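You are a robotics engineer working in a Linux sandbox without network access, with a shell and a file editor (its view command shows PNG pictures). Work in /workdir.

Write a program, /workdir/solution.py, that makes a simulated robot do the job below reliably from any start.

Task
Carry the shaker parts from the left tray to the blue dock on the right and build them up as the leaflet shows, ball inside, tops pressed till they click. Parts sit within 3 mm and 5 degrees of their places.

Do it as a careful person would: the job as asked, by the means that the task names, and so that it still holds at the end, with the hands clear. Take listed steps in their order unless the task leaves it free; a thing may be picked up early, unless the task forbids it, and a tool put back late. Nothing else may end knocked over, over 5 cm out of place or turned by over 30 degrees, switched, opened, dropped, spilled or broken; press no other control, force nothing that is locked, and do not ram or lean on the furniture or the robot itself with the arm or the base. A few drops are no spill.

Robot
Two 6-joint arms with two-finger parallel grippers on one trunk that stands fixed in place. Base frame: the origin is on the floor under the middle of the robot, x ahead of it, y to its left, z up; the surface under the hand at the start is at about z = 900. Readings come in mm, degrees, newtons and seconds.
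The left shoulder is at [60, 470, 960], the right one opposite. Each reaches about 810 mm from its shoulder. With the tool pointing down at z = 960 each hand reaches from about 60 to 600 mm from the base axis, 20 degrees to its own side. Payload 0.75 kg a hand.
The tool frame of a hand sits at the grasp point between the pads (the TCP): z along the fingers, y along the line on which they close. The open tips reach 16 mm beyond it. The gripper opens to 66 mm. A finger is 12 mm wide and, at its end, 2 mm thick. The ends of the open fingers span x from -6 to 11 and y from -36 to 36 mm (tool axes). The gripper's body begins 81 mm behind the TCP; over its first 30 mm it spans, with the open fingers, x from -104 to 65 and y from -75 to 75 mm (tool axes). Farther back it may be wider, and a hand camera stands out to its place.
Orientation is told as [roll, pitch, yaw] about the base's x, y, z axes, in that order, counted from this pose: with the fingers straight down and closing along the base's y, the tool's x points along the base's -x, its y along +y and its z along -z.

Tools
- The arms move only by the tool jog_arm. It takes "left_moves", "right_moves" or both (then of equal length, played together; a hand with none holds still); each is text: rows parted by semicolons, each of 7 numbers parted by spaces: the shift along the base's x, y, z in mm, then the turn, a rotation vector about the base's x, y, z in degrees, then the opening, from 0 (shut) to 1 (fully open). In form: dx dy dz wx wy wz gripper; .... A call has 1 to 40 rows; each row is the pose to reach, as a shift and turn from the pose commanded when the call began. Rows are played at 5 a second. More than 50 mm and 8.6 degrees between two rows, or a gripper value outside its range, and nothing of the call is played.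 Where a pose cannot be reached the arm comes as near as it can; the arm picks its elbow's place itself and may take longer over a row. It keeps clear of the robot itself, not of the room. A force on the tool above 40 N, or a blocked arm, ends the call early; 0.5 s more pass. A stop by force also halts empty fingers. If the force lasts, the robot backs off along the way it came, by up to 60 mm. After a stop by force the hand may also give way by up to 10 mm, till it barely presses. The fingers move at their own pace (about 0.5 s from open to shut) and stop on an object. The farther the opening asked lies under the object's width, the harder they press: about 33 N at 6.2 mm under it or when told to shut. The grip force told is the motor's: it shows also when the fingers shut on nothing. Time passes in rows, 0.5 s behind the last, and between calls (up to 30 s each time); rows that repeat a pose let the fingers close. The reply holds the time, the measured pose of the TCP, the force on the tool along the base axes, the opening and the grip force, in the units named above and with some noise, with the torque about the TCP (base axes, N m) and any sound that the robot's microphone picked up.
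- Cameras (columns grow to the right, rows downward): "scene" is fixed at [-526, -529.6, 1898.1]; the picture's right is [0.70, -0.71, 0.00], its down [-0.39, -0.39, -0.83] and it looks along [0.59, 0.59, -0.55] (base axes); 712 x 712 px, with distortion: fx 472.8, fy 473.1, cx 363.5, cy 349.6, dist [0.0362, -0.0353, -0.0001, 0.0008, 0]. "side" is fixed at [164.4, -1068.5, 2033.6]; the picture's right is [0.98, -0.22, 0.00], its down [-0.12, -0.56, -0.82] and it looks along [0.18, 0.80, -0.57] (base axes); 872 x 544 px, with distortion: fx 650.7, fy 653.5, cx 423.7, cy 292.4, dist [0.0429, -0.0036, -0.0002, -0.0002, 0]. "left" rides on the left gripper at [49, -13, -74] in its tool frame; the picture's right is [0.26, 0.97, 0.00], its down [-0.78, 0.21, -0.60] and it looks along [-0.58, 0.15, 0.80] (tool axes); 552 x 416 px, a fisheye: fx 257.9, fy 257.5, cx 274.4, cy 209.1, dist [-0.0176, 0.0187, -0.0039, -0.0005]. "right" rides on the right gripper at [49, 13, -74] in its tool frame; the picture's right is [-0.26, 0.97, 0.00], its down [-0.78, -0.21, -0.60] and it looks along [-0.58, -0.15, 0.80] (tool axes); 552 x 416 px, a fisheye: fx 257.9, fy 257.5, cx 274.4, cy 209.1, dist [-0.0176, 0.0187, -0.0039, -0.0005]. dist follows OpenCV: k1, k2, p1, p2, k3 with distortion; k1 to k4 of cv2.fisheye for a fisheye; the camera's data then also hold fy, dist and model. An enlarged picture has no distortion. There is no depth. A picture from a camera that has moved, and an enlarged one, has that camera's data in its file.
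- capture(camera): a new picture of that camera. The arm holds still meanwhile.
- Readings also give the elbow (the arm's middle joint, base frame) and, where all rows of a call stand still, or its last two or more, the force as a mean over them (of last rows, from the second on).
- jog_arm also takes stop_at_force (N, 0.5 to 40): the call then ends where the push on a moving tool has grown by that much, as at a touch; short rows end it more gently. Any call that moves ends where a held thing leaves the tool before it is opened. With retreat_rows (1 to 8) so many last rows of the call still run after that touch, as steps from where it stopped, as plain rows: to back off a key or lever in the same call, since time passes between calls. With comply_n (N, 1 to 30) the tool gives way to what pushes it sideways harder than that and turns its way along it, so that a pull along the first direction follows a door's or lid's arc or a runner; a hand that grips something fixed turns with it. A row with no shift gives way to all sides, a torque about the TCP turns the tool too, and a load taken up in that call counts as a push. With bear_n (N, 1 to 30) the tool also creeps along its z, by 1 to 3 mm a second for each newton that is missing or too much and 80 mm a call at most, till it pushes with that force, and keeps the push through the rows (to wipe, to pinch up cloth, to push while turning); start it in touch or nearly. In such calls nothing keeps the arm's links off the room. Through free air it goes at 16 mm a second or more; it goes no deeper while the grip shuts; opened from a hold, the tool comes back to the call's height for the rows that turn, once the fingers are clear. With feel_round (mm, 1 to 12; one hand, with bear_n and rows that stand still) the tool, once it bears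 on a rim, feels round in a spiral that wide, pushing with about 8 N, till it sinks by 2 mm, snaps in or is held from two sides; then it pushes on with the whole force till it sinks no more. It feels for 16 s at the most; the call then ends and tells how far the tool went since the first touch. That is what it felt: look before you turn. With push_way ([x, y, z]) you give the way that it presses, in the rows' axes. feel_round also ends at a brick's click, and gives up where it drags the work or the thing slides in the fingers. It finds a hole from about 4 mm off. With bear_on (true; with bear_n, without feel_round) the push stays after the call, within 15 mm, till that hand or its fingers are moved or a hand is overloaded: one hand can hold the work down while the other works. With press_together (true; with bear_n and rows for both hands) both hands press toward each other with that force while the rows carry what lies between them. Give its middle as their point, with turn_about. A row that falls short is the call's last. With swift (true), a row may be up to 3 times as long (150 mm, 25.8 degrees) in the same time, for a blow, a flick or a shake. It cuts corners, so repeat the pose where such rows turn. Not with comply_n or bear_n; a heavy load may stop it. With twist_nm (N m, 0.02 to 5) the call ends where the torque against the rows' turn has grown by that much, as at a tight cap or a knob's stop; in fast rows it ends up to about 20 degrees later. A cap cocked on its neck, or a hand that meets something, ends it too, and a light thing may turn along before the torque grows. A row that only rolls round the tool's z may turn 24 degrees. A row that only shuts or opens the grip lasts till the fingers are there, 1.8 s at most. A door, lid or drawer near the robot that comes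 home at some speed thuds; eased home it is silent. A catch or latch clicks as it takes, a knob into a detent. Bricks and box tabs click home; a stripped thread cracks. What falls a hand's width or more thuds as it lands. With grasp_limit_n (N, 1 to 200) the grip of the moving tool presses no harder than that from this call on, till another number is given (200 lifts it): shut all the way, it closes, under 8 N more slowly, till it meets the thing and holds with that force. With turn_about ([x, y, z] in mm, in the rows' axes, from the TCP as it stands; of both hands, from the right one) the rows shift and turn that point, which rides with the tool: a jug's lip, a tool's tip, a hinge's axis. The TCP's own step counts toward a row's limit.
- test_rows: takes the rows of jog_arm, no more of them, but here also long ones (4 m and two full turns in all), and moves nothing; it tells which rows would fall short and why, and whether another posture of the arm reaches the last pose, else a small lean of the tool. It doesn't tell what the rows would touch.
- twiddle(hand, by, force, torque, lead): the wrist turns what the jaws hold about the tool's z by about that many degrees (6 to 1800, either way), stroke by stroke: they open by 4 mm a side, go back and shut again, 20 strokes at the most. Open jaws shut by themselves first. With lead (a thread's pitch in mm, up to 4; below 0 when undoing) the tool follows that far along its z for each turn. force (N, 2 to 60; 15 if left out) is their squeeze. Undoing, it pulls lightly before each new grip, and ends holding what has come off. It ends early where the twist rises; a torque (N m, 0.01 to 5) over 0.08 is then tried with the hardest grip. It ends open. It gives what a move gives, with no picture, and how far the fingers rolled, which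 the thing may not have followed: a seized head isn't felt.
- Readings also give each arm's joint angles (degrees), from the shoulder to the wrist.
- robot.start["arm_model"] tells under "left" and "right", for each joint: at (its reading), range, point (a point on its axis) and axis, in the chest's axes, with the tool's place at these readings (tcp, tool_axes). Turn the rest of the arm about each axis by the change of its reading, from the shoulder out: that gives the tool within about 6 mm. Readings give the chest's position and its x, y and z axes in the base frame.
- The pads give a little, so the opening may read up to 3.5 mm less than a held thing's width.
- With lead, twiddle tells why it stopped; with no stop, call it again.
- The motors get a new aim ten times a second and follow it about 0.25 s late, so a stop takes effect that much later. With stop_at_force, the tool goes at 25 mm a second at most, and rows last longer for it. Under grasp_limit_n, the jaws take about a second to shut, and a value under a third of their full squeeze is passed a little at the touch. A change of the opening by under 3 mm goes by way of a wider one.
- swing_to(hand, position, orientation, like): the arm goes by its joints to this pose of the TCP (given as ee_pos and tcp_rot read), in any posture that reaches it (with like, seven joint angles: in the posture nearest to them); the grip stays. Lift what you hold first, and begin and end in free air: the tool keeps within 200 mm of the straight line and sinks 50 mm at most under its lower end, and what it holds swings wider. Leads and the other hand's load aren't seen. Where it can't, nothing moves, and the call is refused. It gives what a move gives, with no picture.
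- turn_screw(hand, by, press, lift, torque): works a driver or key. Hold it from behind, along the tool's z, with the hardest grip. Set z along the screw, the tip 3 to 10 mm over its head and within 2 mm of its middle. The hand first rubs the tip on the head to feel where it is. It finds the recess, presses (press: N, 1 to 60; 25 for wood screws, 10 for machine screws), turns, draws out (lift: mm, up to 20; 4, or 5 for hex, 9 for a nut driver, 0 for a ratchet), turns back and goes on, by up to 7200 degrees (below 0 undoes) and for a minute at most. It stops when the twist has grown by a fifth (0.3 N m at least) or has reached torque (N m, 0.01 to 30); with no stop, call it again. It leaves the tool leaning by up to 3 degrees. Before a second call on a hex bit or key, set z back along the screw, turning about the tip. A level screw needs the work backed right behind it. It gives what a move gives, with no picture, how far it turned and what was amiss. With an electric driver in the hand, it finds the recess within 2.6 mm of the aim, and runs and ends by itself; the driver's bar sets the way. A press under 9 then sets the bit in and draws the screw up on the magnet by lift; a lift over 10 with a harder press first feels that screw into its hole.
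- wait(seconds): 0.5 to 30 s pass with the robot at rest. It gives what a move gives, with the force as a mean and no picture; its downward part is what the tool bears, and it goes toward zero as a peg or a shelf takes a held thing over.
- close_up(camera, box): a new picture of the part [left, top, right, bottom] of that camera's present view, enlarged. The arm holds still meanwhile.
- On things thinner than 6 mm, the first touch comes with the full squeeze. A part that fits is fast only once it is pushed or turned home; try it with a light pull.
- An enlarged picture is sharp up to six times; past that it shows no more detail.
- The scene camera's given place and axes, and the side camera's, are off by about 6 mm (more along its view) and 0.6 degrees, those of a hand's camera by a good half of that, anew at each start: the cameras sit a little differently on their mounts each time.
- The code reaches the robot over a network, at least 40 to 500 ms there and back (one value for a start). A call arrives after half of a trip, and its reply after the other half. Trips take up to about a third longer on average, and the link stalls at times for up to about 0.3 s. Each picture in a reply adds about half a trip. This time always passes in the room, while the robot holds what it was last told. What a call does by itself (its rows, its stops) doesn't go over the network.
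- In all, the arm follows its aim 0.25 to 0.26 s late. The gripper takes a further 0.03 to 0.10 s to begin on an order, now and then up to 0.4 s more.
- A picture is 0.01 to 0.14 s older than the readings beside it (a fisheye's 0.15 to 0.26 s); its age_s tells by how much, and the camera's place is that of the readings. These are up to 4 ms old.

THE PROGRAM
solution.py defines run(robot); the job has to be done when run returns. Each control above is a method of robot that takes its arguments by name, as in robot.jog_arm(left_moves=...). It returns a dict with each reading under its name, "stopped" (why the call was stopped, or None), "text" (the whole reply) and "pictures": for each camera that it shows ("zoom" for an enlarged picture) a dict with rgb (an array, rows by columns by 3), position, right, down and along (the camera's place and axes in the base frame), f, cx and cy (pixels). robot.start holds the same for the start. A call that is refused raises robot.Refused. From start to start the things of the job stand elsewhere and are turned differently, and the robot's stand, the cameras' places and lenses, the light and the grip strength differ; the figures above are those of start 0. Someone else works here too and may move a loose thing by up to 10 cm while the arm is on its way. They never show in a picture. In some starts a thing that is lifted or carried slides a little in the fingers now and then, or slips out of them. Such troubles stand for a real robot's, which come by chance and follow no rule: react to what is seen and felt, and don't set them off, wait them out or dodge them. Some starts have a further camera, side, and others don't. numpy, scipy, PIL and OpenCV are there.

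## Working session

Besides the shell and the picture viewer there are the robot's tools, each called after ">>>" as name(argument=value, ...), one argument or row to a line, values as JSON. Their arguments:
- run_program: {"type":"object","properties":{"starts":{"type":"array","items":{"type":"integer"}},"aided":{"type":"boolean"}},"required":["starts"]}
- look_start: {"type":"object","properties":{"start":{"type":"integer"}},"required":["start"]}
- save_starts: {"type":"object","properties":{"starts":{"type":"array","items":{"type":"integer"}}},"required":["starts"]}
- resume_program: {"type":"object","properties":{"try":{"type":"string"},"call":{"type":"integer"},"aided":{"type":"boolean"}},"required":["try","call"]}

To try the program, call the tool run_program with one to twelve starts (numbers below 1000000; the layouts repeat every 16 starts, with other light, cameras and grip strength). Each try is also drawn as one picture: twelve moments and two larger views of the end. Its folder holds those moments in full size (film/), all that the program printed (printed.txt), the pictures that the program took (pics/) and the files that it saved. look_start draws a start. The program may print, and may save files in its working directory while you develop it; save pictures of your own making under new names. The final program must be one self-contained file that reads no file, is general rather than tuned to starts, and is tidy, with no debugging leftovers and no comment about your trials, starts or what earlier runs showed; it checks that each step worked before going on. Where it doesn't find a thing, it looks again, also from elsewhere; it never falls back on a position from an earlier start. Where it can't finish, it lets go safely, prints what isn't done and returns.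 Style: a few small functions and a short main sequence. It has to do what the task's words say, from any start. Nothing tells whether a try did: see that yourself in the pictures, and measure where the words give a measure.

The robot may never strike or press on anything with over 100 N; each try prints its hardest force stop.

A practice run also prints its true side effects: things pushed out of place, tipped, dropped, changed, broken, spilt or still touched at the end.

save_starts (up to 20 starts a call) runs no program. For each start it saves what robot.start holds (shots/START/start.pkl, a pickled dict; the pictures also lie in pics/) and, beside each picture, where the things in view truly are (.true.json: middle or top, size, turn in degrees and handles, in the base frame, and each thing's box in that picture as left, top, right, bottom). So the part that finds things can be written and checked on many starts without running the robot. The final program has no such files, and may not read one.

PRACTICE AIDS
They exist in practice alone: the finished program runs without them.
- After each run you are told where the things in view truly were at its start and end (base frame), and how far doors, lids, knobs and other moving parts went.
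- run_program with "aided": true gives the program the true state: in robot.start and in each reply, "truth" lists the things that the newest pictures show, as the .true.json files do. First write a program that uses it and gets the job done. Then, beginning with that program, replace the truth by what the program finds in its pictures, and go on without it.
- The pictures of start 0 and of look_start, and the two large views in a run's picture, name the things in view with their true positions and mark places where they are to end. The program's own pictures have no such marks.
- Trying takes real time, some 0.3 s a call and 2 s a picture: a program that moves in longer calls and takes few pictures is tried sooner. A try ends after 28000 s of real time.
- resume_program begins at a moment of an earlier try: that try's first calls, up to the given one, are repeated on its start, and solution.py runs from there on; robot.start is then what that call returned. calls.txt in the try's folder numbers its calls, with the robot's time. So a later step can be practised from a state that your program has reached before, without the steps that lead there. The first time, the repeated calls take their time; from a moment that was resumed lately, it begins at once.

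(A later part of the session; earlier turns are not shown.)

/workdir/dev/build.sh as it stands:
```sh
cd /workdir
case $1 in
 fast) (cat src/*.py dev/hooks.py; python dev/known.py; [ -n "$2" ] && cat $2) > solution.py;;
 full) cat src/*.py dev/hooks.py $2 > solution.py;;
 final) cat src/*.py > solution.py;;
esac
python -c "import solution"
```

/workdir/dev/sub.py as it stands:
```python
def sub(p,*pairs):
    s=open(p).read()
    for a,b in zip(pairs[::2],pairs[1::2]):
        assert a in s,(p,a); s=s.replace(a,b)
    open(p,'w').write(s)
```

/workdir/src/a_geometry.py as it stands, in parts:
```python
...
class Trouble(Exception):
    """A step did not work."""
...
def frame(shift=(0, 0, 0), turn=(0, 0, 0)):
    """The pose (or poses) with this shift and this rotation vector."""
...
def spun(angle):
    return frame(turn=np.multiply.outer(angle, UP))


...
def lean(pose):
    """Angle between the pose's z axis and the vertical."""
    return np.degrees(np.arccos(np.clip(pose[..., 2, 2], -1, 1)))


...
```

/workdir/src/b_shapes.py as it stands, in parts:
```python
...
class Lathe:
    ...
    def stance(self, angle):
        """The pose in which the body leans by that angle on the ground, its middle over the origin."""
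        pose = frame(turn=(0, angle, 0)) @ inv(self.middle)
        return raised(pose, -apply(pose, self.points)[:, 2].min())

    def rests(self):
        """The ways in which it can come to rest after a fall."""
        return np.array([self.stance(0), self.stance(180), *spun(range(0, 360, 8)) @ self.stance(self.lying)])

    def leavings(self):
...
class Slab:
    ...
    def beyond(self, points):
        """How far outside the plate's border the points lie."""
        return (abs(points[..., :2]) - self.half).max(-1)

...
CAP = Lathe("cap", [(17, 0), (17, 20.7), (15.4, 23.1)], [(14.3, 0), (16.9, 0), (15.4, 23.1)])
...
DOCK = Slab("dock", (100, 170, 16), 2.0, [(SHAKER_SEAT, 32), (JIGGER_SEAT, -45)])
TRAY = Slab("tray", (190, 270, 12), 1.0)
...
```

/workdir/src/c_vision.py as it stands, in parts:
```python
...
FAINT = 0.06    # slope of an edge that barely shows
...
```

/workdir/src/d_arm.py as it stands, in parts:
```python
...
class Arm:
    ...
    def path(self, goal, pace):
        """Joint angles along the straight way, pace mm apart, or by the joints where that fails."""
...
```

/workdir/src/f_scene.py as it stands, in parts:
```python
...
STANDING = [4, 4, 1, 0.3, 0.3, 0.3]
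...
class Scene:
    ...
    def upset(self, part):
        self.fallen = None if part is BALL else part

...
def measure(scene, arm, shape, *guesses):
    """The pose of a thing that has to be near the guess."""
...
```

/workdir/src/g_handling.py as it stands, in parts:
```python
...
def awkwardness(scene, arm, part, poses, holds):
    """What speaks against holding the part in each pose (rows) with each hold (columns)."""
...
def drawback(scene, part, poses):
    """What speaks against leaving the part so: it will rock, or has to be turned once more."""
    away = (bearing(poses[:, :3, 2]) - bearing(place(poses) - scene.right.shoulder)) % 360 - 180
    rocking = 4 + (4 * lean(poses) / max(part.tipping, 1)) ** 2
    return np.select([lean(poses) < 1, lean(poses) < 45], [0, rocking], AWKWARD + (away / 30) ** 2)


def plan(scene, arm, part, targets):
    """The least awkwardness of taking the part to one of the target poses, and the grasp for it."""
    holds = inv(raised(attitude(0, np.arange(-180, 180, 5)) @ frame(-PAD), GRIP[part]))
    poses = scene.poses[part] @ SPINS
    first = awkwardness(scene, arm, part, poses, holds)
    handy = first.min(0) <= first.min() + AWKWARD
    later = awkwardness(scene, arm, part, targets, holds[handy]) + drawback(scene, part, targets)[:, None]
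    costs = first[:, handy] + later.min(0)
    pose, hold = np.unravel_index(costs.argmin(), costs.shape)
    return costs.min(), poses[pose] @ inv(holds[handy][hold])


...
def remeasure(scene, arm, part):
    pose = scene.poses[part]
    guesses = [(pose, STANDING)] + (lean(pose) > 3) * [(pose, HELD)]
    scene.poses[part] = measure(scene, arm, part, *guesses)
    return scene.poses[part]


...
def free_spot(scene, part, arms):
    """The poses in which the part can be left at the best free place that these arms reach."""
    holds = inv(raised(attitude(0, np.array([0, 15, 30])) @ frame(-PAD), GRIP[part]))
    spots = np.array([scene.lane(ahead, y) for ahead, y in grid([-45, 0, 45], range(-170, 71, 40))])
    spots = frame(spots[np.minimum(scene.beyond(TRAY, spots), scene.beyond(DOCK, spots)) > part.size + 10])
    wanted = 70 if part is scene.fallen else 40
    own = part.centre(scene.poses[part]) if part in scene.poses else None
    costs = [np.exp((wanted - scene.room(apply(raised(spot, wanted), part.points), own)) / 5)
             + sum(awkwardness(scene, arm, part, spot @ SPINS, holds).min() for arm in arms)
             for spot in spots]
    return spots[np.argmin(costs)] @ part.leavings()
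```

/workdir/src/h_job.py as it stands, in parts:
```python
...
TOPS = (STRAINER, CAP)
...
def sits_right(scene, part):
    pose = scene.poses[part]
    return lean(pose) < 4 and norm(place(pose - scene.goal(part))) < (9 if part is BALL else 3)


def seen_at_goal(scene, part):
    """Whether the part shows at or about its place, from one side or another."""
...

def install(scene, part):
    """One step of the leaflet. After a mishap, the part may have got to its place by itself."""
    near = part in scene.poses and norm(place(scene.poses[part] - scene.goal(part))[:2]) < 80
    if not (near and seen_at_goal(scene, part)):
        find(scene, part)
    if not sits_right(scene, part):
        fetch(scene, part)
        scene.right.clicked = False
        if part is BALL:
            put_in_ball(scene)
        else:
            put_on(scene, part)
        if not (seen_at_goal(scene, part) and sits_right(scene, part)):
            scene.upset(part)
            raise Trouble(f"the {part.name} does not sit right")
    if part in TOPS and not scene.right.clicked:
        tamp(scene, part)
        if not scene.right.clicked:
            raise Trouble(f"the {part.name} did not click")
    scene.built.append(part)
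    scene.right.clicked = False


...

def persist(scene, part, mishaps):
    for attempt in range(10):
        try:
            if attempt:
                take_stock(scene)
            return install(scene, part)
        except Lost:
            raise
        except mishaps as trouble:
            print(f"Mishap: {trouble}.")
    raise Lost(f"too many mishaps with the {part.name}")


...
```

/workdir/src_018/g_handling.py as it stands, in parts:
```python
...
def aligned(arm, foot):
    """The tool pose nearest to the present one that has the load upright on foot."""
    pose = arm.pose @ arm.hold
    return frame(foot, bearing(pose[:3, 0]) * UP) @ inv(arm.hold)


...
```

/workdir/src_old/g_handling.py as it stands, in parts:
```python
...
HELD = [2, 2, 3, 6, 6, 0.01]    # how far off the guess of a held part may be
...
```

```bash
cd /workdir && cat src/c_vision.py src/d_arm.py
```

```text
# ---------------------------------------------------------------- seeing

FAINT = 0.06    # slope of an edge that barely shows


def pixels(picture, rays):
    """Where rays, given in the camera's axes, fall in a picture."""
    off_axis = norm(rays[..., :2], axis=-1, keepdims=True) + 1e-9
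    angle = np.arctan2(off_axis, rays[..., 2:])
    if picture.get("model") == "fisheye":
        spread = angle * np.polyval([*picture["dist"][::-1], 1], angle ** 2)
    else:
        spread = np.tan(np.minimum(angle, 1.5))
    focal = [picture["f"], picture.get("fy", picture["f"])]
    return rays[..., :2] / off_axis * spread * focal + [picture["cx"], picture["cy"]]


def camera_pose(picture):
    axes = np.array([picture["right"], picture["down"], picture["along"]]).T
    return frame(picture["position"], Rotation.from_matrix(axes).as_rotvec(degrees=True))


def sample(image, at, border=cv2.BORDER_REPLICATE):
    return cv2.remap(image, np.float32(at), None, cv2.INTER_LINEAR, borderMode=border)


class View:
    """A hand camera's picture, redrawn as by a pinhole camera that looks straight at a target."""

    SIZE = 440

    def __init__(self, picture, camera, target, radius, fingers):
        self.camera, self.pose = camera, aimed(place(camera), target)
        self.scale = 2 * radius / self.SIZE
        self.focal = norm(target - place(camera)) / self.scale
        self.eye, self.to_view = place(camera), inv(self.pose)
        steps = (np.arange(self.SIZE) - self.SIZE / 2) / self.focal
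        rays = np.dstack([*np.meshgrid(steps, steps), np.ones((self.SIZE, self.SIZE))])
        source = pixels(picture, rays @ (inv(camera) @ self.pose)[:3, :3].T)
        self.rgb = sample(np.float32(picture["rgb"]), source)
        self.tone = np.sqrt(cv2.GaussianBlur(self.rgb, (0, 0), 0.8) + 4)
        clear = sample(np.ones(picture["rgb"].shape[:2], np.uint8), source, cv2.BORDER_CONSTANT)
        for corners in fingers:
            cv2.fillConvexPoly(clear, cv2.convexHull(np.int32(self.project(corners))), 0)
        self.clear = cv2.erode(clear, np.ones((7, 7)), borderValue=0)

    def project(self, points, pose=np.eye(4)):
        seen = apply(self.to_view @ pose, points)
        return seen[..., :2] * (self.focal / np.maximum(seen[..., 2:], 5)) + self.SIZE / 2

    def cells(self, at):
        """Rows and columns of the pixels nearest to these picture positions."""
        index = np.clip(at + 0.5, 0, self.SIZE - 1).astype(int)
        return index[..., 1], index[..., 0]

    def trace(self, pose, points, tangents):
        """Picture positions and normals of a curve."""
        at = self.project(points, pose)
        along = self.project(points + 0.1 * tangents, pose) - at
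        return at, unit(along[..., ::-1] * [-1, 1])

    def outline(self, shape, pose, others=()):
        """The shape's visible edge points, with their positions and normals in the picture."""
        points, tangents = shape.outline(place(inv(pose) @ self.pose))
        at, normals = self.trace(pose, points, tangents)
        points = apply(pose, points)
        shown = self.clear[self.cells(at)] > 0
        for other, where in others:
            shown &= ~other.hides(apply(inv(where), points), place(inv(where) @ self.pose), 1)
        return points[shown], at[shown], normals[shown]

    @cached_property
    def grain(self):
        """Per pixel a complex number: twice the angle of its edge's normal, and its clearness."""
        across, down = (cv2.Sobel(self.tone, -1, *order) / 8 for order in [(1, 0), (0, 1)])
        doubled = (across + 1j * down) ** 2
        return doubled.sum(2) / (abs(doubled).sum(2) + FAINT ** 2) * self.clear

    def alignment(self, at, normals):
        """From 1, where an edge with this normal passes, to -1, where one crosses it."""
        cosine = (self.grain[self.cells(at)] * (normals[..., 0] - 1j * normals[..., 1]) ** 2).real
        return cosine * cosine ** 2

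    def likeness(self, shape, poses):
        """How well the outline runs along edges, in poses that all turn one side to the eye."""
        points, tangents = shape.outline(place(inv(poses[0]) @ self.pose))
        likeness = np.ones(len(poses))
        for step in (11, 2):
            hopeful = likeness > 0.2
            curves = self.trace(poses[hopeful], points[::step], tangents[::step])
            likeness[hopeful] = self.alignment(*curves).mean(1)
        return likeness

    def search(self, shape, spots, stances):
        """The poses on these spots in which the shape seems to show, the likeliest first."""
        spots = spots[self.clear[self.cells(self.project(spots + UP * shape.radius))] > 0]
        poses = frame(spots) @ spun(bearing(spots - self.eye))
        bands = norm((spots - self.eye)[:, :2], axis=1) // 10
        likeness = np.zeros((len(spots), len(stances)))
        for band in np.unique(bands):
            for k, stance in enumerate(stances):
                likeness[bands == band, k] = self.likeness(shape, poses[bands == band] @ stance)
        while likeness.max(initial=0) > 0.35:
            best, k = np.unravel_index(likeness.argmax(), likeness.shape)
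            yield poses[best] @ stances[k]
            close = norm(spots - spots[best], axis=1) < 1.5 * shape.radius
            likeness[np.ix_(close, abs(lean(stances) - lean(stances[k])) < 1)] = 0

    def edges_near(self, at, normals, reach, darker=False):
        """Offset (pixels) and clearness (0 to 1) of the best edge along each normal."""
        step = max(0.5, reach / 25)
        offsets = np.arange(-int(reach / step) - 2, int(reach / step) + 3) * step
        line = at[:, None] + normals[:, None] * offsets[:, None]
        along = normals[:, None, ::-1] * [1, -1]
        profile = sum(sample(self.tone, line + k * along) for k in (-3, -1.5, 0, 1.5, 3)) / 5
        change = (profile[:, 2:] - profile[:, :-2]) / (2 * step)
        slope = np.maximum(change[..., 0], 0) if darker else norm(change, axis=2)
        before, here, after = slope[:, :-2], slope[:, 1:-1], slope[:, 2:]
        aligned = np.clip(2 * self.alignment(line[:, 2:-2], normals[:, None]), 0, 1)
        peaks = here * (here > before) * (here >= after) * aligned
        nearness = np.exp(-(offsets[2:-2] / reach) ** 2)
        best = np.arange(len(at)), (np.sqrt(peaks) * nearness).argmax(1)
        bend = np.minimum(before[best] - 2 * here[best] + after[best], -1e-9)
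        fine = np.clip((before[best] - after[best]) / (2 * bend), -1, 1)
        return offsets[2:-2][best[1]] + step * fine, aligned[best] * np.minimum(peaks[best] / (2 * FAINT), 1)


@dataclass
class Sighting:
    view: View
    pose: np.ndarray
    match: float            # share of the visible outline that lies on edges
    certainty: np.ndarray   # inverse covariance of the shift and turn


def clearest(sightings, least=0.0):
    good = [sighting for sighting in sightings if sighting.match >= least]
    return max(good, key=lambda sighting: sighting.match, default=None)


def edge_equations(view, shape, pose, reach, others, darker):
    """How a small step of the pose moves each outline point, and how far off its edge lies (mm)."""
    points, at, normals = view.outline(shape, pose, others)
    if not len(points):
        return np.zeros((0, 6)), np.zeros(0), np.zeros(0)
    offsets, weights = view.edges_near(at, normals, max(reach / view.scale, 2), darker)
    nudged = apply(moved(pose, 0.01 * np.eye(6)) @ inv(pose), points)
    slopes = ((view.project(nudged) - at) * normals).sum(2).T / 0.01
    return slopes * view.scale, offsets * view.scale, weights


def fit(view, shape, guess, doubt, reaches, others=(), darker=False, start=np.zeros(6)):
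    """Pull the shape's outline onto the edges; doubt tells how far off the guess may be."""
    pose, prior = moved(guess, start), np.diag(np.array(doubt, float) ** -2)
    grain = max(0.15, 0.6 * view.scale)
    for reach in reaches:
        slopes, offsets, clearness = edge_equations(view, shape, pose, reach, others, darker)
        step, pull = np.zeros(6), prior @ gap(guess, pose)
        for width in np.geomspace(max(reach, grain), max(reach / 4, grain), 5):
            weights = clearness / (1 + ((offsets - slopes @ step) / width) ** 2) ** 2
            weighted = slopes.T * weights / (3 * width) ** 2
            certainty = weighted @ slopes + prior
            step = np.linalg.solve(certainty, weighted @ offsets + pull)
        pose = moved(pose, step)
    hits = clearness * (abs(offsets - slopes @ step) < 2 * grain)
    return Sighting(view, pose, hits.sum() / max(len(hits), 40), certainty)


def best_fit(view, shape, guess, doubt, others):
    """Fit from many starts, since shiny things show false edges beside the true ones."""
    starts = np.random.default_rng(0).uniform(-1, 1, (20, 6)) * np.linspace(0, 2, 20)[:, None] ** 0.5
    return clearest(fit(view, shape, guess, doubt, (doubt[0] + 1, 2.5, 1.5, 1, 0.6), others, start=start)
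                    for start in starts * doubt)


def orient_cap(sighting):
    """The cap has one outline either way round; its open end shows as a bright rim round a hollow."""
    view, pose = sighting.view, sighting.pose
    facing = unit(place(inv(pose @ CAP.middle) @ view.pose))[2]
    rings = np.array([circle(radius, CAP.height * (facing > 0), 48)[0] for radius in (15.7, 11.5)])
    rim, hollow = view.tone[view.cells(view.project(rings, pose))].sum(-1)
    if abs(facing) < 0.25:
        sighting.match = 0
    elif (np.median(rim / hollow) > 1.05) == (facing > 0):
        sighting.pose = pose @ CAP.stance(180)


def darkness(rgb):
    return np.clip(2 - 4 * rgb[..., 0] / np.percentile(rgb[..., 0], 85), 0, 1)


def blueness(rgb):
    return np.clip(8 * (rgb[..., 2] - rgb[..., 0]) / (rgb[..., 2] + 20), 0, 1)


def spot_slab(view, slab):
    """Rough pose of the plate: where the counter has a patch of its size and tint."""
    tint = blueness if slab is DOCK else darkness
    cell, span = 5.0, int(slab.radius / 5) + 5
    xs, ys = np.arange(0, 900, cell), view.eye[1] + np.arange(-600, 600, cell)
    at = view.project(grid(xs, ys, [COUNTER + slab.height])).reshape(len(xs), len(ys), 2)
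    plan = np.float32((tint(view.rgb) - 0.5) * view.clear)[view.cells(at)]
    steps = np.arange(-span, span + 1) * cell
    found = []
    for yaw in range(-90, 90, 5):
        local = apply(spun(-yaw), grid(steps, steps, [0]))
        beyond = slab.beyond(local).reshape(len(steps), -1)
        inside, border = beyond < -3, (beyond > 3) & (beyond < 22)
        score = cv2.filter2D(plan, -1, inside / inside.sum() - border / border.sum(),
                             borderType=cv2.BORDER_CONSTANT)
        i, j = np.unravel_index(score.argmax(), score.shape)
        found.append((score[i, j], xs[i], ys[j], yaw))
    score, x, y, yaw = max(found)
    return frame((x, y, COUNTER), yaw * UP) if score > 0.45 else None


def fit_slab(view, slab, guess, reach, tilt):
    """Fit the plate's border first, then all of it, whichever way round matches better."""
    border = Slab(slab.name, (*2 * slab.half, slab.height), slab.rounding)
    doubt = [2 * reach, 2 * reach, 4 * tilt, tilt, tilt, reach / 3]
    rough = fit(view, border, guess, doubt, np.geomspace(reach, 2, 6), darker=True).pose
    ways = [rough, rough @ spun(180)] if slab.rings else [rough]
    return clearest(fit(view, slab, way, doubt, (3, 2, 1.5, 1, 1)) for way in ways)


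def sight_slab(view, slab, expected, tilt):
    """Look for the plate both where it is expected and anywhere in the view."""
    guesses = [(expected, 6), (spot_slab(view, slab), 20)]
    return clearest((fit_slab(view, slab, guess, reach, tilt)
                     for guess, reach in guesses if guess is not None), 0.65)


# ---------------------------------------------------------------- arms

JOINTS = [0, 1, 3, 4, 5, 6]
DROOP = np.array([0, 0.9, 0.5, 0, 0.05, 0])                # mean lag of the joints behind their aim
STICKING = np.array([0.1, 0.7, 0.33, 0.12, 0.15, 0.1])     # what friction adds to it, either way
FIRM = 33.0    # the hardest push, in newtons
# Joint angles short of the limits, of a stretched elbow or wrist and of a shoulder leaning back.
WORKING = np.array([[-120, -42, 27, -100, 20, -165], [120, 65, 170, 100, 122, 165]])
# Sections of a finger: its extent in the tool's x, in y beyond half the opening, and its z.
FINGER = [((-1.5, 8.5), (0, 2.5), [16]), ((-19, 19), (5, 23), [-34]),
          ((-29, 28), (7, 27), [-48]), ((-29, 28), (7, 27), [-66])]
HAND = np.concatenate([grid((-22, 28), np.linspace(-75, 75, 7), [-80]),    # rail
                       grid((45, 66), (-23, 0, 23), (-72, -95)),           # camera
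                       grid((-104, -70), (-25, 25), (-88, -135)),          # bracket
                       grid((-35, 35), (-35, 35), (-140, -185, -230))])    # wrist


def finger_pieces(opening):
    """Corners of the convex pieces that make up the fingers."""
    sections = [grid(*section) + [0, opening / 2, 0] for section in FINGER]
    return np.array([np.concatenate(pair) * [1, side, 1]
                     for pair in zip(sections, sections[1:]) for side in (-1, 1)])


def hand_points(opening):
    pieces = finger_pieces(opening)
    blades = np.linspace(pieces[:2, :4], pieces[:2, 4:], 5)
    return np.concatenate([blades.reshape(-1, 3), *pieces[4:], HAND])


class Chain:
    """The arm's nominal kinematics."""

    def __init__(self, model, chest):
        self.zero, self.axes = np.array(model["at"])[JOINTS], unit(np.array(model["axis"])[JOINTS])
        self.points = np.array(model["point"])[JOINTS] + chest
        turn = Rotation.from_matrix(np.array(model["tool_axes"]).T).as_rotvec(degrees=True)
        self.tool = frame(np.add(model["tcp"], chest), turn)
        self.twists = np.zeros((6, 4, 4))
        self.twists[:, :3, :3] = np.cross(np.eye(3), self.axes[:, None])
        self.twists[:, :3, 3] = np.cross(self.points, self.axes)

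    def links(self, joints):
        angles = np.radians(joints - self.zero)[..., None, None]
        turns = (np.eye(4) + np.sin(angles) * self.twists
                 + (1 - np.cos(angles)) * (self.twists @ self.twists))
        for k in range(1, 6):
            turns[..., k, :, :] = turns[..., k - 1, :, :] @ turns[..., k, :, :]
        return turns

    def forward(self, joints):
        return self.links(joints)[..., 5, :, :] @ self.tool

    def jacobian(self, joints):
        links = self.links(joints)
        axes = (links[..., :3, :3] @ self.axes[..., None])[..., 0]
        points = apply(links, self.points[:, None])[..., 0, :]
        levers = place(links[..., 5:, :, :] @ self.tool) - points
        return np.swapaxes(np.concatenate([np.radians(np.cross(axes, levers)), axes], -1), -1, -2)

    def inverse(self, pose, joints, low=-180, high=180):
        """The joint angles, sought from the given ones, that come nearest to the pose (or poses)."""
        for _ in range(14):
            slopes, miss = self.jacobian(joints), gap(pose, self.forward(joints))[..., None]
            free = np.where((slopes * miss).sum(-2) > 0, joints < high, joints > low)
            slopes = slopes * free[..., None, :]
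            across = np.swapaxes(slopes, -1, -2)
            step = np.linalg.solve(across @ slopes + 1e-3 * np.eye(6), across @ miss)[..., 0]
            step /= np.maximum(abs(step).max(-1, keepdims=True) / 25, 1)
            joints = np.clip(joints + step, low, high)
            if abs(step).max() < 1e-3:
                break
        return joints

    def facing(self, pose):
        """A posture with the elbow up that is turned toward the pose."""
        way = bearing(place(pose) - self.points[0])
        swing = (way - bearing(self.points[4] - self.points[0])) * self.axes[0, 2]
        roll = (bearing(pose[..., :3, 1]) - way + 90) % 360 - 180
        roll = roll * -np.sign(self.axes[5] @ self.tool[:3, 2])
        return np.stack(np.broadcast_arrays(self.zero[0] + swing, 5, 85, 0, 70, roll), -1)


class Arm:
    """One arm with its camera. Its poses are true ones: the readings, set right by calibration."""

    def __init__(self, robot, side):
        self.robot, self.side, self.sign = robot, side, 1 if side == "left" else -1
        self.chain = Chain(robot.start["arm_model"][side], np.array(robot.start["chest position"]))
        self.shoulder, self.clicked = self.chain.points[1], False
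        self.read(robot.wait(seconds=0.5))
        self.lens = robot.capture(camera=side)["pictures"][side]
        self.told_mount = inv(self.chain.forward(self.joints)) @ camera_pose(self.lens)
        self.set_errors(np.zeros(18))
        self.aim, self.droop = self.joints - DROOP / 2, DROOP
        self.opening = FULL_OPEN
        self.load = self.hold = None    # the part in the hand, and its pose in the tool's frame

    def set_errors(self, errors):
        """Six joint offsets, then a shift and turn each for the camera's mount and the shoulder."""
        self.errors, self.offsets = errors, errors[:6]
        self.mount = moved(self.told_mount, errors[6:12])
        self.base = moved(frame(self.shoulder), errors[12:]) @ frame(-self.shoulder)

    def read(self, reply):
        turn = Rotation.from_euler("xyz", reply[f"{self.side}_tcp_rot"], degrees=True)
        told = frame(reply[f"{self.side}_ee_pos"], turn.as_rotvec(degrees=True)) @ attitude(0, 0)
        self.joints = self.chain.inverse(told, np.array(reply[f"{self.side}_joint angles"])[JOINTS])
        self.width, self.push = reply[f"{self.side}_width"], reply[f"{self.side}_ft_force"][2]
        return self.listen(reply)

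    def listen(self, reply):
        self.clicked |= any(sound in str(reply.get("heard")) for sound in ("snap", "click"))
        return reply

    def pose_at(self, joints):
        return self.base @ self.chain.forward(joints + self.offsets)

    @property
    def pose(self):
        return self.pose_at(self.joints)

    def joints_for(self, pose, near=None):
        pose, limits = inv(self.base) @ pose, WORKING + [[-2], [2]] + self.offsets
        start = self.chain.facing(pose) if near is None else near + self.offsets
        return self.chain.inverse(pose, start, *limits) - self.offsets

    def ease(self, pose):
        """Degrees that the joints have to spare at the pose; below zero it is out of reach."""
        joints = self.joints_for(pose)
        spare = np.minimum(joints - WORKING[0], WORKING[1] - joints).min(-1)
        return np.where(norm(gap(pose, self.pose_at(joints)), axis=-1) < 0.5, spare, -90)

    def play(self, aims, openings=None):
        """Command these joint angles, a row each."""
        steps = gap(self.chain.forward(np.array(aims)), self.chain.forward(self.aim))
        openings = np.broadcast_to(self.opening if openings is None else openings, len(steps))
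        rows = np.c_[steps, np.clip(openings / FULL_OPEN, 0, 1)]
        text = "; ".join(" ".join(f"{value:.3f}" for value in row) for row in rows)
        stopped = self.read(self.robot.jog_arm(**{f"{self.side}_moves": text}))["stopped"]
        self.aim, self.opening = aims[-1], openings[-1]
        if stopped or abs(self.aim - self.joints).max() > 20:
            self.aim = self.joints - DROOP
            raise Trouble(f"the {self.side} arm was stopped: {stopped or 'it fell short'}")

    def path(self, goal, pace):
        """Joint angles along the straight way, pace mm apart, or by the joints where that fails."""
        way = gap(goal, self.pose)
        count = int(max(norm(way[:3]) / pace, norm(way[3:]) / 6)) + 2
        poses = between(self.pose, goal, count)
        path = np.array([self.joints, *self.joints_for(poses[1:])])
        if abs(gap(poses, self.pose_at(path))).max() > 15 or abs(np.diff(path, axis=0)).max() > 30:
            return np.linspace(path[0], path[-1], int(abs(path[-1] - path[0]).sum() / 6) + count)
        return path

    def follow(self, path):
        """Go through these joint angles, aiming ahead of the joints' droop and friction."""
        steps = np.diff(path, axis=0)
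        lag = np.clip(self.joints - self.aim, self.droop - STICKING, self.droop + STICKING)
        aims = [self.aim]
        for joints, step in zip(path, [steps[0], *steps]):
            lag = np.where(abs(step) > 0.03, self.droop - np.sign(step) * STICKING, lag)
            stride = gap(self.pose_at(joints - lag), self.pose_at(aims[-1]))
            rows = int(max(norm(stride[:3]) / 42, norm(stride[3:]) / 7.5)) + 1
            aims.extend(np.linspace(aims[-1], joints - lag, rows + 1)[1:])
        aims.append(aims[-1])
        for first in range(1, len(aims), 40):
            self.play(aims[first:first + 40])
        lag = self.joints - self.aim
        if norm(gap(*self.pose_at(path[[0, -1]]))) < 40:
            self.droop = np.clip(self.droop, lag - STICKING, lag + STICKING)
        else:
            self.droop = (self.droop + DROOP) / 2

    def move(self, goal, pace=25.0):
        self.follow(self.path(goal, pace))

    def settle(self, goal, within=1.0):
        """Go to the pose and correct until the readings agree, or nearly so if the joints stick."""
        for leniency in np.linspace(1, 3, 14):
            if norm(gap(goal, self.pose) * [1, 1, 0.5, 0.7, 0.7, 0.3]) < leniency * within:
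                return
            self.move(goal, 12)

    def nudge(self, goal, down):
        """A small step down or up, steered back over the goal by the joints that stick least."""
        slopes, steering = self.chain.jacobian(self.joints + self.offsets), [0, 4]
        step = np.linalg.solve(slopes, [0, 0, -down, 0, 0, 0])
        aside = np.clip(gap(goal, self.pose)[:2], -2, 2)
        step[steering] += np.linalg.solve(slopes[:2, steering], aside / 2)
        self.play([self.aim + step])

    def land(self, goal, beyond=6):
        """Sink until the load rests on something, or the hand is so far beyond the goal."""
        heights = [gap(self.pose, goal)[2]]
        while heights[-1] > -beyond:
            self.nudge(goal, 1.5)
            heights.append(gap(self.pose, goal)[2])
            stalled = sum(height < heights[-1] + 1.2 for height in heights[:-1])
            signs_of_touch = sum([heights[-1] < 3, self.push > 9])
            if stalled >= (10, 3, 1)[signs_of_touch] or self.push > FIRM:
                return

    def press(self, goal):
        """Press ever harder until something clicks."""
        for _ in range(30):
            if self.clicked or self.push > FIRM:
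                return
            self.nudge(goal, 2)

    def relax(self, goal):
        """Take the push off without lifting."""
        level = self.pose[2, 3]
        for _ in range(30):
            if self.push < 4.5 or self.pose[2, 3] > level + 1.5:
                return
            self.nudge(goal, -1.5)

    def grip(self, opening, rows=1):
        """Move the fingers to this opening over so many rows."""
        openings = np.linspace(self.opening, opening, rows + 1)[1:]
        self.play([self.aim] * (rows + 1), [*openings, opening])

    def rest(self):
        for _ in range(6):
            before = self.pose
            self.read(self.robot.wait(seconds=0.5))
            if norm(gap(self.pose, before)) < 1:
                return

    def snap(self, target, radius, with_fingers=False):
        """An enlarged picture of what lies within radius of the target."""
        camera = self.pose @ self.mount
        ring = circle(radius, norm(target - place(camera)), 24)[0]
        at = pixels(self.lens, apply(inv(camera) @ aimed(place(camera), target), ring))
        size = self.lens["rgb"].shape[1::-1]
        box = np.clip([at.min(0) - 1, at.max(0) + 2], 0, size).astype(int)
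        if np.ptp(box, axis=0).min() < 16 or np.ptp(at, axis=0).max() > 0.7 * size[1]:
            picture = self.listen(self.robot.capture(camera=self.side))["pictures"][self.side]
        else:
            reply = self.robot.close_up(camera=self.side, box=box.ravel().tolist())
            picture = self.listen(reply)["pictures"]["zoom"]
        self.joints = self.chain.inverse(camera_pose(picture) @ inv(self.told_mount), self.joints)
        masked = [] if with_fingers else apply(self.pose, finger_pieces(self.width))
        return View(picture, self.pose @ self.mount, target, radius, masked)

    def viewpoint(self, target, swing, slant, distance, ahead=14):
        """The tool pose whose camera sees the target from that side, slant and distance."""
        turn = attitude(bearing(target - self.shoulder) + swing, np.subtract(slant, ahead))
        sight = unit(np.array([-np.tan(np.radians(ahead)), -self.mount[1, 3] / 150, 1]))
        return frame(target) @ turn @ frame(-place(self.mount) - np.multiply.outer(distance, sight))
```

```bash
cd /workdir && cat dev/hooks.py dev/rep.sh dev/sub.py
```

```text
# ======== development hooks
import pickle as _pk, time as _time, sys as _sys, builtins as _bi
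np.set_printoptions(precision=2,suppress=True,linewidth=200)
LOG=[]; PLAYS=[]; OUT={}; CALLS=[0]; LAST={}
def P(*a): _bi.print(f'[{CALLS[0]}]',*a,file=open('out.txt','a'))
def print(*a): _bi.print(*a); P('PRINT',*a)
def _stack(n=9):
    f=_sys._getframe(2); o=[]
    while f and len(o)<n:
        if not f.f_code.co_name.startswith(('_','<')): o.append(f.f_code.co_name)
        f=f.f_back
    return o
TN={'tin':'shaker tin','ball':'chilling ball','strainer':'strainer top','cap':'shaker cap','jigger':'copper jigger'}
class _Spy:
    def __init__(s,r): s._r=r; s.start=r.start; s.Refused=r.Refused
    def __getattr__(s,n):
        f=getattr(s._r,n)
        def _g(**k):
            CALLS[0]+=1; r=f(**k)
            if r.get('heard'): P('HEARD',r['heard'],n,_stack(4),r.get('right_ft_force'))
            if r.get('stopped'): P('STOPPED',r['stopped'],_stack())
            if 'short' in r.get('text',''): P('TEXT',r['text'][:400])
            if n in('capture','close_up'):
                LAST['truth']=r.get('truth') or []
                for t in LAST['truth']:
                    if t['name'] in TN.values() and t['centre'][2]<890: raise Lost('dev: off the counter')
                    if t['name'] in('shaker dock','drying tray'):
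                        o=LAST.setdefault(t['name'],t['centre'])
                        if norm(np.subtract(o,t['centre']))>2.5: P('MOVED',t['name'],o,t['centre']); LAST[t['name']]=t['centre']
            LAST['clock']=r.get('clock',LAST.get('clock')); return r
        return _g
_vinit=View.__init__
def _vi(self,picture,*a,**k):
    _vinit(self,picture,*a,**k); self.picture=picture
View.__init__=_vi
_snap=Arm.snap
def _sn(self,target,radius,*a,**k):
    v=_snap(self,target,radius,*a,**k)
    p=dict(v.picture); p['png']=cv2.imencode('.png',p.pop('rgb'))[1]
    LOG.append(dict(side=self.side,joints=self.joints,errors=self.errors,width=self.width,target=np.array(target),radius=radius,pic=p,pose=self.pose,camera=v.camera,told_mount=self.told_mount,call=CALLS[0],stack=_stack(),truth=LAST.get('truth')))
    return v
Arm.snap=_sn
_play=Arm.play
def _pl(self,*a,**k):
    try: return _play(self,*a,**k)
    finally: PLAYS.append(dict(side=self.side,q=self.joints,aim=self.aim,pose=self.pose,push=self.push,width=self.width,call=CALLS[0],stack=_stack()))
Arm.play=_pl
_bf=best_fit; MATCHES=[]
def best_fit(view,shape,guess,doubt,others):
    s=_bf(view,shape,guess,doubt,others); MATCHES.append(round(float(s.match),2)); LAST['others']=others; return s
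_sight=sight
def sight(scene,arm,shape,*guesses):
    MATCHES.clear(); s=_sight(scene,arm,shape,*guesses); (guess,doubt),others=guesses[0],LAST['others']; t=[(t['centre'],t.get('tilt')) for t in LAST.get('truth',[]) if t['name']==TN.get(shape.name)]
    LOG[-1].update(items=[(shape.name,s.pose)],match=s.match,guess=guess,doubt=doubt,others=[(o.name,p) for o,p in others])
    P(f'  #{len(LOG)-1}',LOG[-1]['side'][0],'/'.join([n for n in LOG[-1]['stack'] if n not in('sight','sightings','measure','remeasure')][:2]),shape.name,'%.2f'%s.match,*([MATCHES] if len(MATCHES)>1 else []),'d',gap(s.pose,guess)[:5],'at',place(s.pose@shape.middle).round(1),'lean %.1f'%lean(s.pose),*t)
    return s
def _trace(name,fmt):
    f=globals()[name]
    def _w(*a,**k):
        r=f(*a,**k); P(name,fmt(a,r)); return r
    globals()[name]=_w
_trace('scan',lambda a,r:(a[1:3],[s.name for s in a[0].poses if s in a[0].loose()],len(a[0].cups)))
_trace('pick',lambda a,r:(a[1].side,a[2].name,'tilt %.0f width %.1f'%(180-lean(a[3]),a[1].width)))
_trace('free_spot',lambda a,r:a[1].centre(r[0]))
_trace('plan',lambda a,r:(a[1].side,a[2].name,'%.1f'%r[0],'tilt %.0f'%(180-lean(r[1]))))
_trace('placing',lambda a,r:'lean %.0f tilt %.0f'%(lean(r),180-lean(r@inv(a[1].hold))))
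_trace('seen_at_goal',lambda a,r:(a[1].name,r))
_trace('tamp',lambda a,r:a[1].name)
_land=Arm.land
def _ld(self,goal,*a,**k):
    _land(self,goal,*a,**k); P('landed',gap(self.pose,goal)[:3],self.push)
Arm.land=_ld
_trace('install',lambda a,r:(a[1].name,LAST['clock']))
_cal=calibrate
def calibrate(scene):
    key=round(float(np.sum(scene.left.robot.start['pictures']['scene']['position']))+scene.left.robot.start['pictures']['scene']['f'],1)
    if key in globals().get('KNOWN',{}):
        c=Calibration([scene.left,scene.right]); c.plates={DOCK:None,TRAY:None}; c.assume(np.array(KNOWN[key]))
        for pl,po in c.plates.items(): scene.put_plate(pl,po)
    else: _cal(scene)
    OUT['key']=key; OUT['x']=np.concatenate([scene.left.errors,scene.right.errors]+[(*p[:2,3],bearing(p[:3,0])) for p in scene.plates.values()]); P('calibrated',OUT['x'][36:])
_run=run
def run(robot):
    t=_time.time()
    try: _run(_Spy(robot))
    finally:
        P('real %.0f cpu %.0f'%(_time.time()-t,_time.process_time()),'pictures',len(LOG))
        st=dict(robot.start); st['pictures']={k:dict(v,rgb=np.zeros(v['rgb'].shape[:2]+(0,))) for k,v in st.get('pictures',{}).items()}
        _pk.dump(dict(log=LOG,start=st,plays=PLAYS,**OUT),open('log.pkl','wb'))
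for d in /workdir/runs/$1_start*; do echo "== $(basename $d)"; grep -h "PRINT\|INJECTED\|TEXT\|MOVED\|thud\|real \|tamp" $d/out.txt | grep -v "injected drop" | sed 's/; the commanded pose.*//; s/PRINT //' | cut -c1-${2:-130}; done
def sub(p,*pairs):
    s=open(p).read()
    for a,b in zip(pairs[::2],pairs[1::2]):
        assert a in s,(p,a); s=s.replace(a,b)
    open(p,'w').write(s)
```

```bash
cd /workdir && python - <<'E'
import sys; sys.path.insert(0,'dev')
from sub import sub
sub('src/g_handling.py','''    guesses = [(pose, STANDING)] + (lean(pose) > 3) * [(pose, HELD)]
    scene.poses[part] = measure(scene, arm, part, *guesses)
''','''    doubts = [STANDING, HELD] if lean(pose) > 3 else [STANDING]
    scene.poses[part] = measure(scene, arm, part, *((pose, doubt) for doubt in doubts))
''')
E
bash dev/build.sh fast
```

```text
(no output)
```

>>> run_program(
  starts=[328],
  aided=true,
)

```text
start 328: the program ran to its end; ended at 1114 s after 795 calls; force stops 0; side effects: none; picture: runs/026_start328/film.png
truly, at the start (base frame, mm): shaker tin middle [522.0, 101.0, 953.0], turned 84.0 degrees; chilling ball middle [429.0, 315.0, 920.0], turned 92.0 degrees; copper jigger middle [384.0, 204.0, 939.0], turned 165.0 degrees; strainer top middle [307.0, 154.0, 930.0], turned -96.0 degrees; shaker cap middle [514.0, 290.0, 911.0], turned 132.0 degrees; drying tray middle [352.0, 239.0, 906.0], turned -96.0 degrees; shaker dock middle [370.0, -370.0, 920.0], turned -90.0 degrees; plastic cup middle [350.0, 510.0, 944.0], turned -90.0 degrees; lane two send button middle [571.0, 202.0, 902.0], slid to -0.0 (shut 0.0, open 2.0); plastic cup middle [460.0, 510.0, 944.0], turned 10.0 degrees; lane five send button middle [579.0, -494.0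, 902.0], slid to -0.0 (shut 0.0, open 2.0); lane one send button middle [600.0, 437.0, 902.0], slid to -0.0 (shut 0.0, open 2.0); plastic cup middle [310.0, 610.0, 944.0], turned 60.0 degrees; plastic cup middle [420.0, 600.0, 944.0], turned -40.0 degrees; sponge middle [320.0, -810.0, 916.0]; lane four send button middle [561.0, -261.0, 902.0], slid to -0.0 (shut 0.0, open 2.0)
truly, at the end (base frame, mm): shaker tin middle [371.0, -338.0, 969.0], turned 88.0 degrees; chilling ball middle [371.0, -339.0, 936.0], turned -4.0 degrees; copper jigger middle [370.0, -415.0, 951.0], turned 166.0 degrees; strainer top middle [371.0, -338.0, 1039.0], turned -153.0 degrees; shaker cap middle [371.0, -338.0, 1062.0], turned 62.0 degrees; plastic cup middle [350.0, 510.0, 944.0], turned -90.0 degrees; shaker dock middle [370.0, -370.0, 920.0], turned -90.0 degrees; plastic cup middle [310.0, 610.0, 944.0], turned 60.0 degrees; plastic cup middle [460.0, 510.0, 944.0], turned 10.0 degrees; plastic cup middle [420.0, 600.0, 944.0], turned -40.0 degrees; drying tray middle [352.0, 239.0, 906.0], turned -96.0 degrees; tall glass middle [350.0, 740.0, 975.0], turned -90.0 degrees; lid middle [530.0, 750.0, 1129.0], turned -70.0 degrees
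truly, parts that move: lane two send button slides from 0 (shut) to 2 (open) mm: -0 at the start, -0 to -0 on the way, -0 at the end; lane five send button slides from 0 (shut) to 2 (open) mm: -0 at the start, -0 to -0 on the way, -0 at the end; lane one send button slides from 0 (shut) to 2 (open) mm: -0 at the start, -0 to -0 on the way, -0 at the end; lane four send button slides from 0 (shut) to 2 (open) mm: -0 at the start, -0 to -0 on the way, -0 at the end; lane three send button slides from 0 (shut) to 2 (open) mm: -0 at the start, -0 to -0 on the way, -0 at the end
Mishap: the left arm was stopped: stopped in row 11 (left hand): the held thing left the tool; the commanded pose is now the measured one.
Mishap: the tin is not in the right hand.
Mishap: the right arm was stopped: stopped in row 1 (right hand): the held thing left the tool; the commanded pose is now the measured one.
Mishap: the strainer does not show where it was expected.
Mishap: the right arm was stopped: stopped in row 6 (right hand): the held thing left the tool; the commanded pose is now the measured one.
The shaker is built.
```

```bash
cd /workdir && python - <<'E'
import sys; sys.path.insert(0,'dev')
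from sub import sub
sub('src/h_job.py','''def install(scene, part):''','''def verify(scene, part):
    if not (seen_at_goal(scene, part) and sits_right(scene, part)):
        scene.built = [other for other in scene.built if other is not part]
        scene.upset(part)
        raise Trouble(f"the {part.name} does not sit right")


def install(scene, part):''','''        if not (seen_at_goal(scene, part) and sits_right(scene, part)):
            scene.upset(part)
            raise Trouble(f"the {part.name} does not sit right")
    if part in TOPS''','''        verify(scene, part)
    if part in TOPS''','''            persist(scene, part, mishaps)
    except''','''            persist(scene, part, mishaps)
        verify(scene, CAP)    # it stays in place only as long as the whole shaker does
    except''')
E
bash dev/build.sh fast; bash dev/rep.sh 026; awk 'length>105{print FILENAME": "FNR": "length}' src/*.py; python -m pyflakes --version; cat dev/known.py
```

```text
== 026_start328
[53] Mishap: the left arm was stopped: stopped in row 11 (left hand): the held thing left the tool
[103] Mishap: the tin is not in the right hand.
[104] Mishap: the right arm was stopped: stopped in row 1 (right hand): the held thing left the tool
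[445] Mishap: the strainer does not show where it was expected.
[722] Mishap: the right arm was stopped: stopped in row 6 (right hand): the held thing left the tool
[795] The shaker is built.
[795] real 1026 cpu 128 pictures 188
src/b_shapes.py: 46: 110
src/c_vision.py: 125: 109
src/g_handling.py: 55: 106
src/g_handling.py: 137: 107
import pickle,glob,os,numpy as np
K=pickle.load(open('/workdir/dev/KNOWN.pkl','rb')) if os.path.exists('/workdir/dev/KNOWN.pkl') else {}
for s,x in pickle.load(open('/workdir/dev/CAL.pkl','rb')).items():
    c=pickle.load(open(f'/workdir/shots/{s}/start.pkl','rb'))['pictures']['scene']; K.setdefault(round(float(np.sum(c['position']))+c['f'],1),x)
for f in glob.glob('/workdir/runs/*/log.pkl'):
    if not os.path.exists(f+'.seen'):
        d=pickle.load(open(f,'rb')); open(f+'.seen','w')
        if 'key' in d: K[d['key']]=d['x']
pickle.dump(K,open('/workdir/dev/KNOWN.pkl','wb'))
print('KNOWN='+repr({k:np.round(v,4).tolist() for k,v in K.items()}))
python3.13: No module named pyflakes
```

View /workdir/runs/026_start328/film.png

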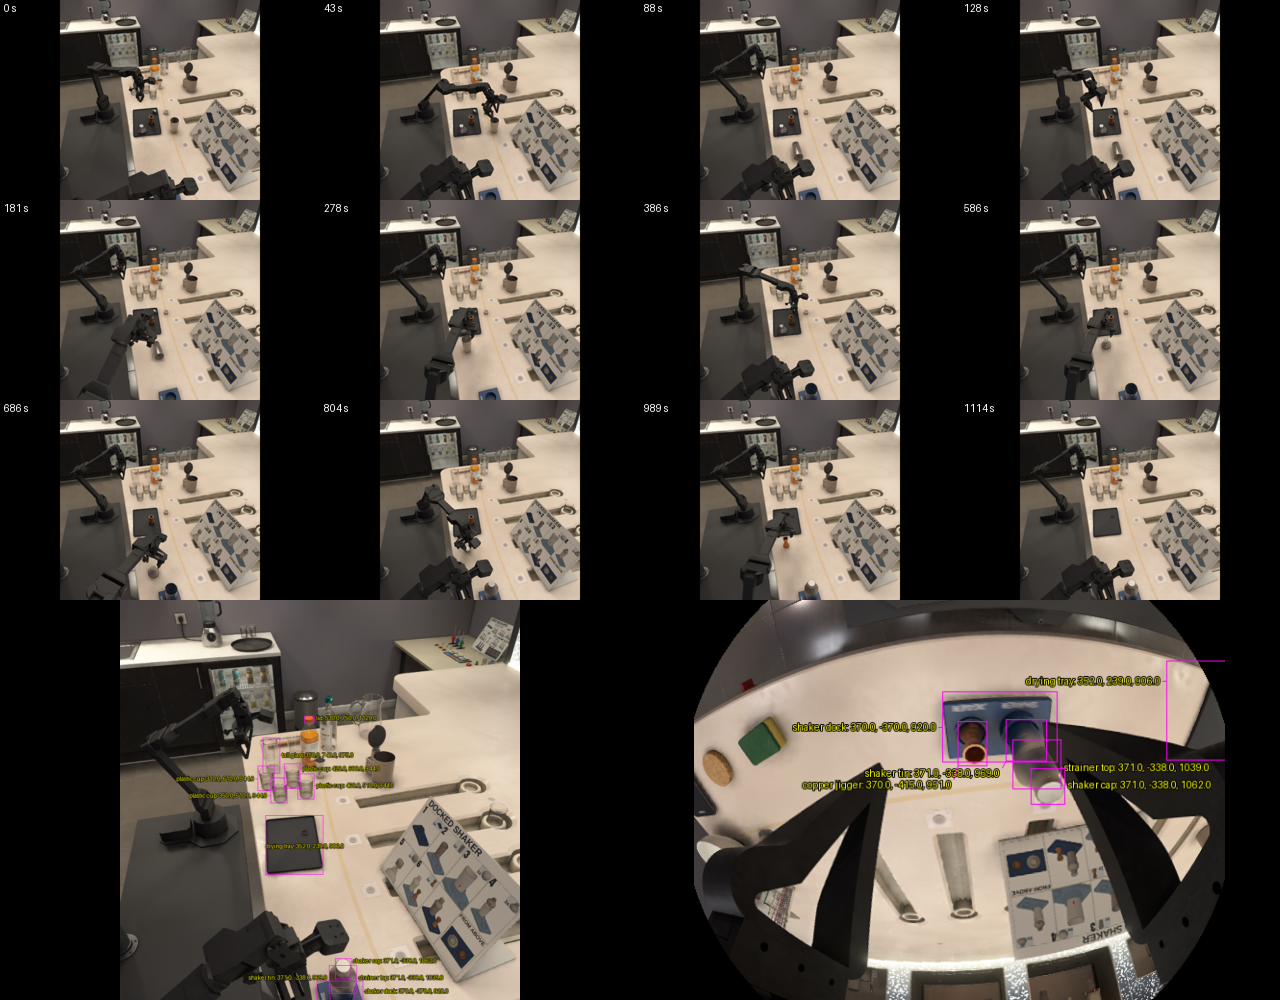

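```bash
cd /workdir && python - <<'E'
import sys; sys.path.insert(0,'dev')
from sub import sub
sub('src/b_shapes.py','''        return np.array([self.stance(0), self.stance(180), *spun(range(0, 360, 8)) @ self.stance(self.lying)])
''','''        lying = spun(range(0, 360, 8)) @ self.stance(self.lying)
        return np.array([self.stance(0), self.stance(180), *lying])
''')
sub('src/c_vision.py','''        return offsets[2:-2][best[1]] + step * fine, aligned[best] * np.minimum(peaks[best] / (2 * FAINT), 1)
''','''        clearness = aligned[best] * np.minimum(peaks[best] / (2 * FAINT), 1)
        return offsets[2:-2][best[1]] + step * fine, clearness
''')
sub('src/g_handling.py','''    later = awkwardness(scene, arm, part, targets, holds[handy]) + drawback(scene, part, targets)[:, None]
    costs = first[:, handy] + later.min(0)
''','''    later = awkwardness(scene, arm, part, targets, holds[handy])
    costs = first[:, handy] + (later + drawback(scene, part, targets)[:, None]).min(0)
''','''    spots = frame(spots[np.minimum(scene.beyond(TRAY, spots), scene.beyond(DOCK, spots)) > part.size + 10])
''','''    margins = np.minimum(scene.beyond(TRAY, spots), scene.beyond(DOCK, spots))
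    spots = frame(spots[margins > part.size + 10])
''')
E
bash dev/build.sh fast
```

```text
(no output)
```

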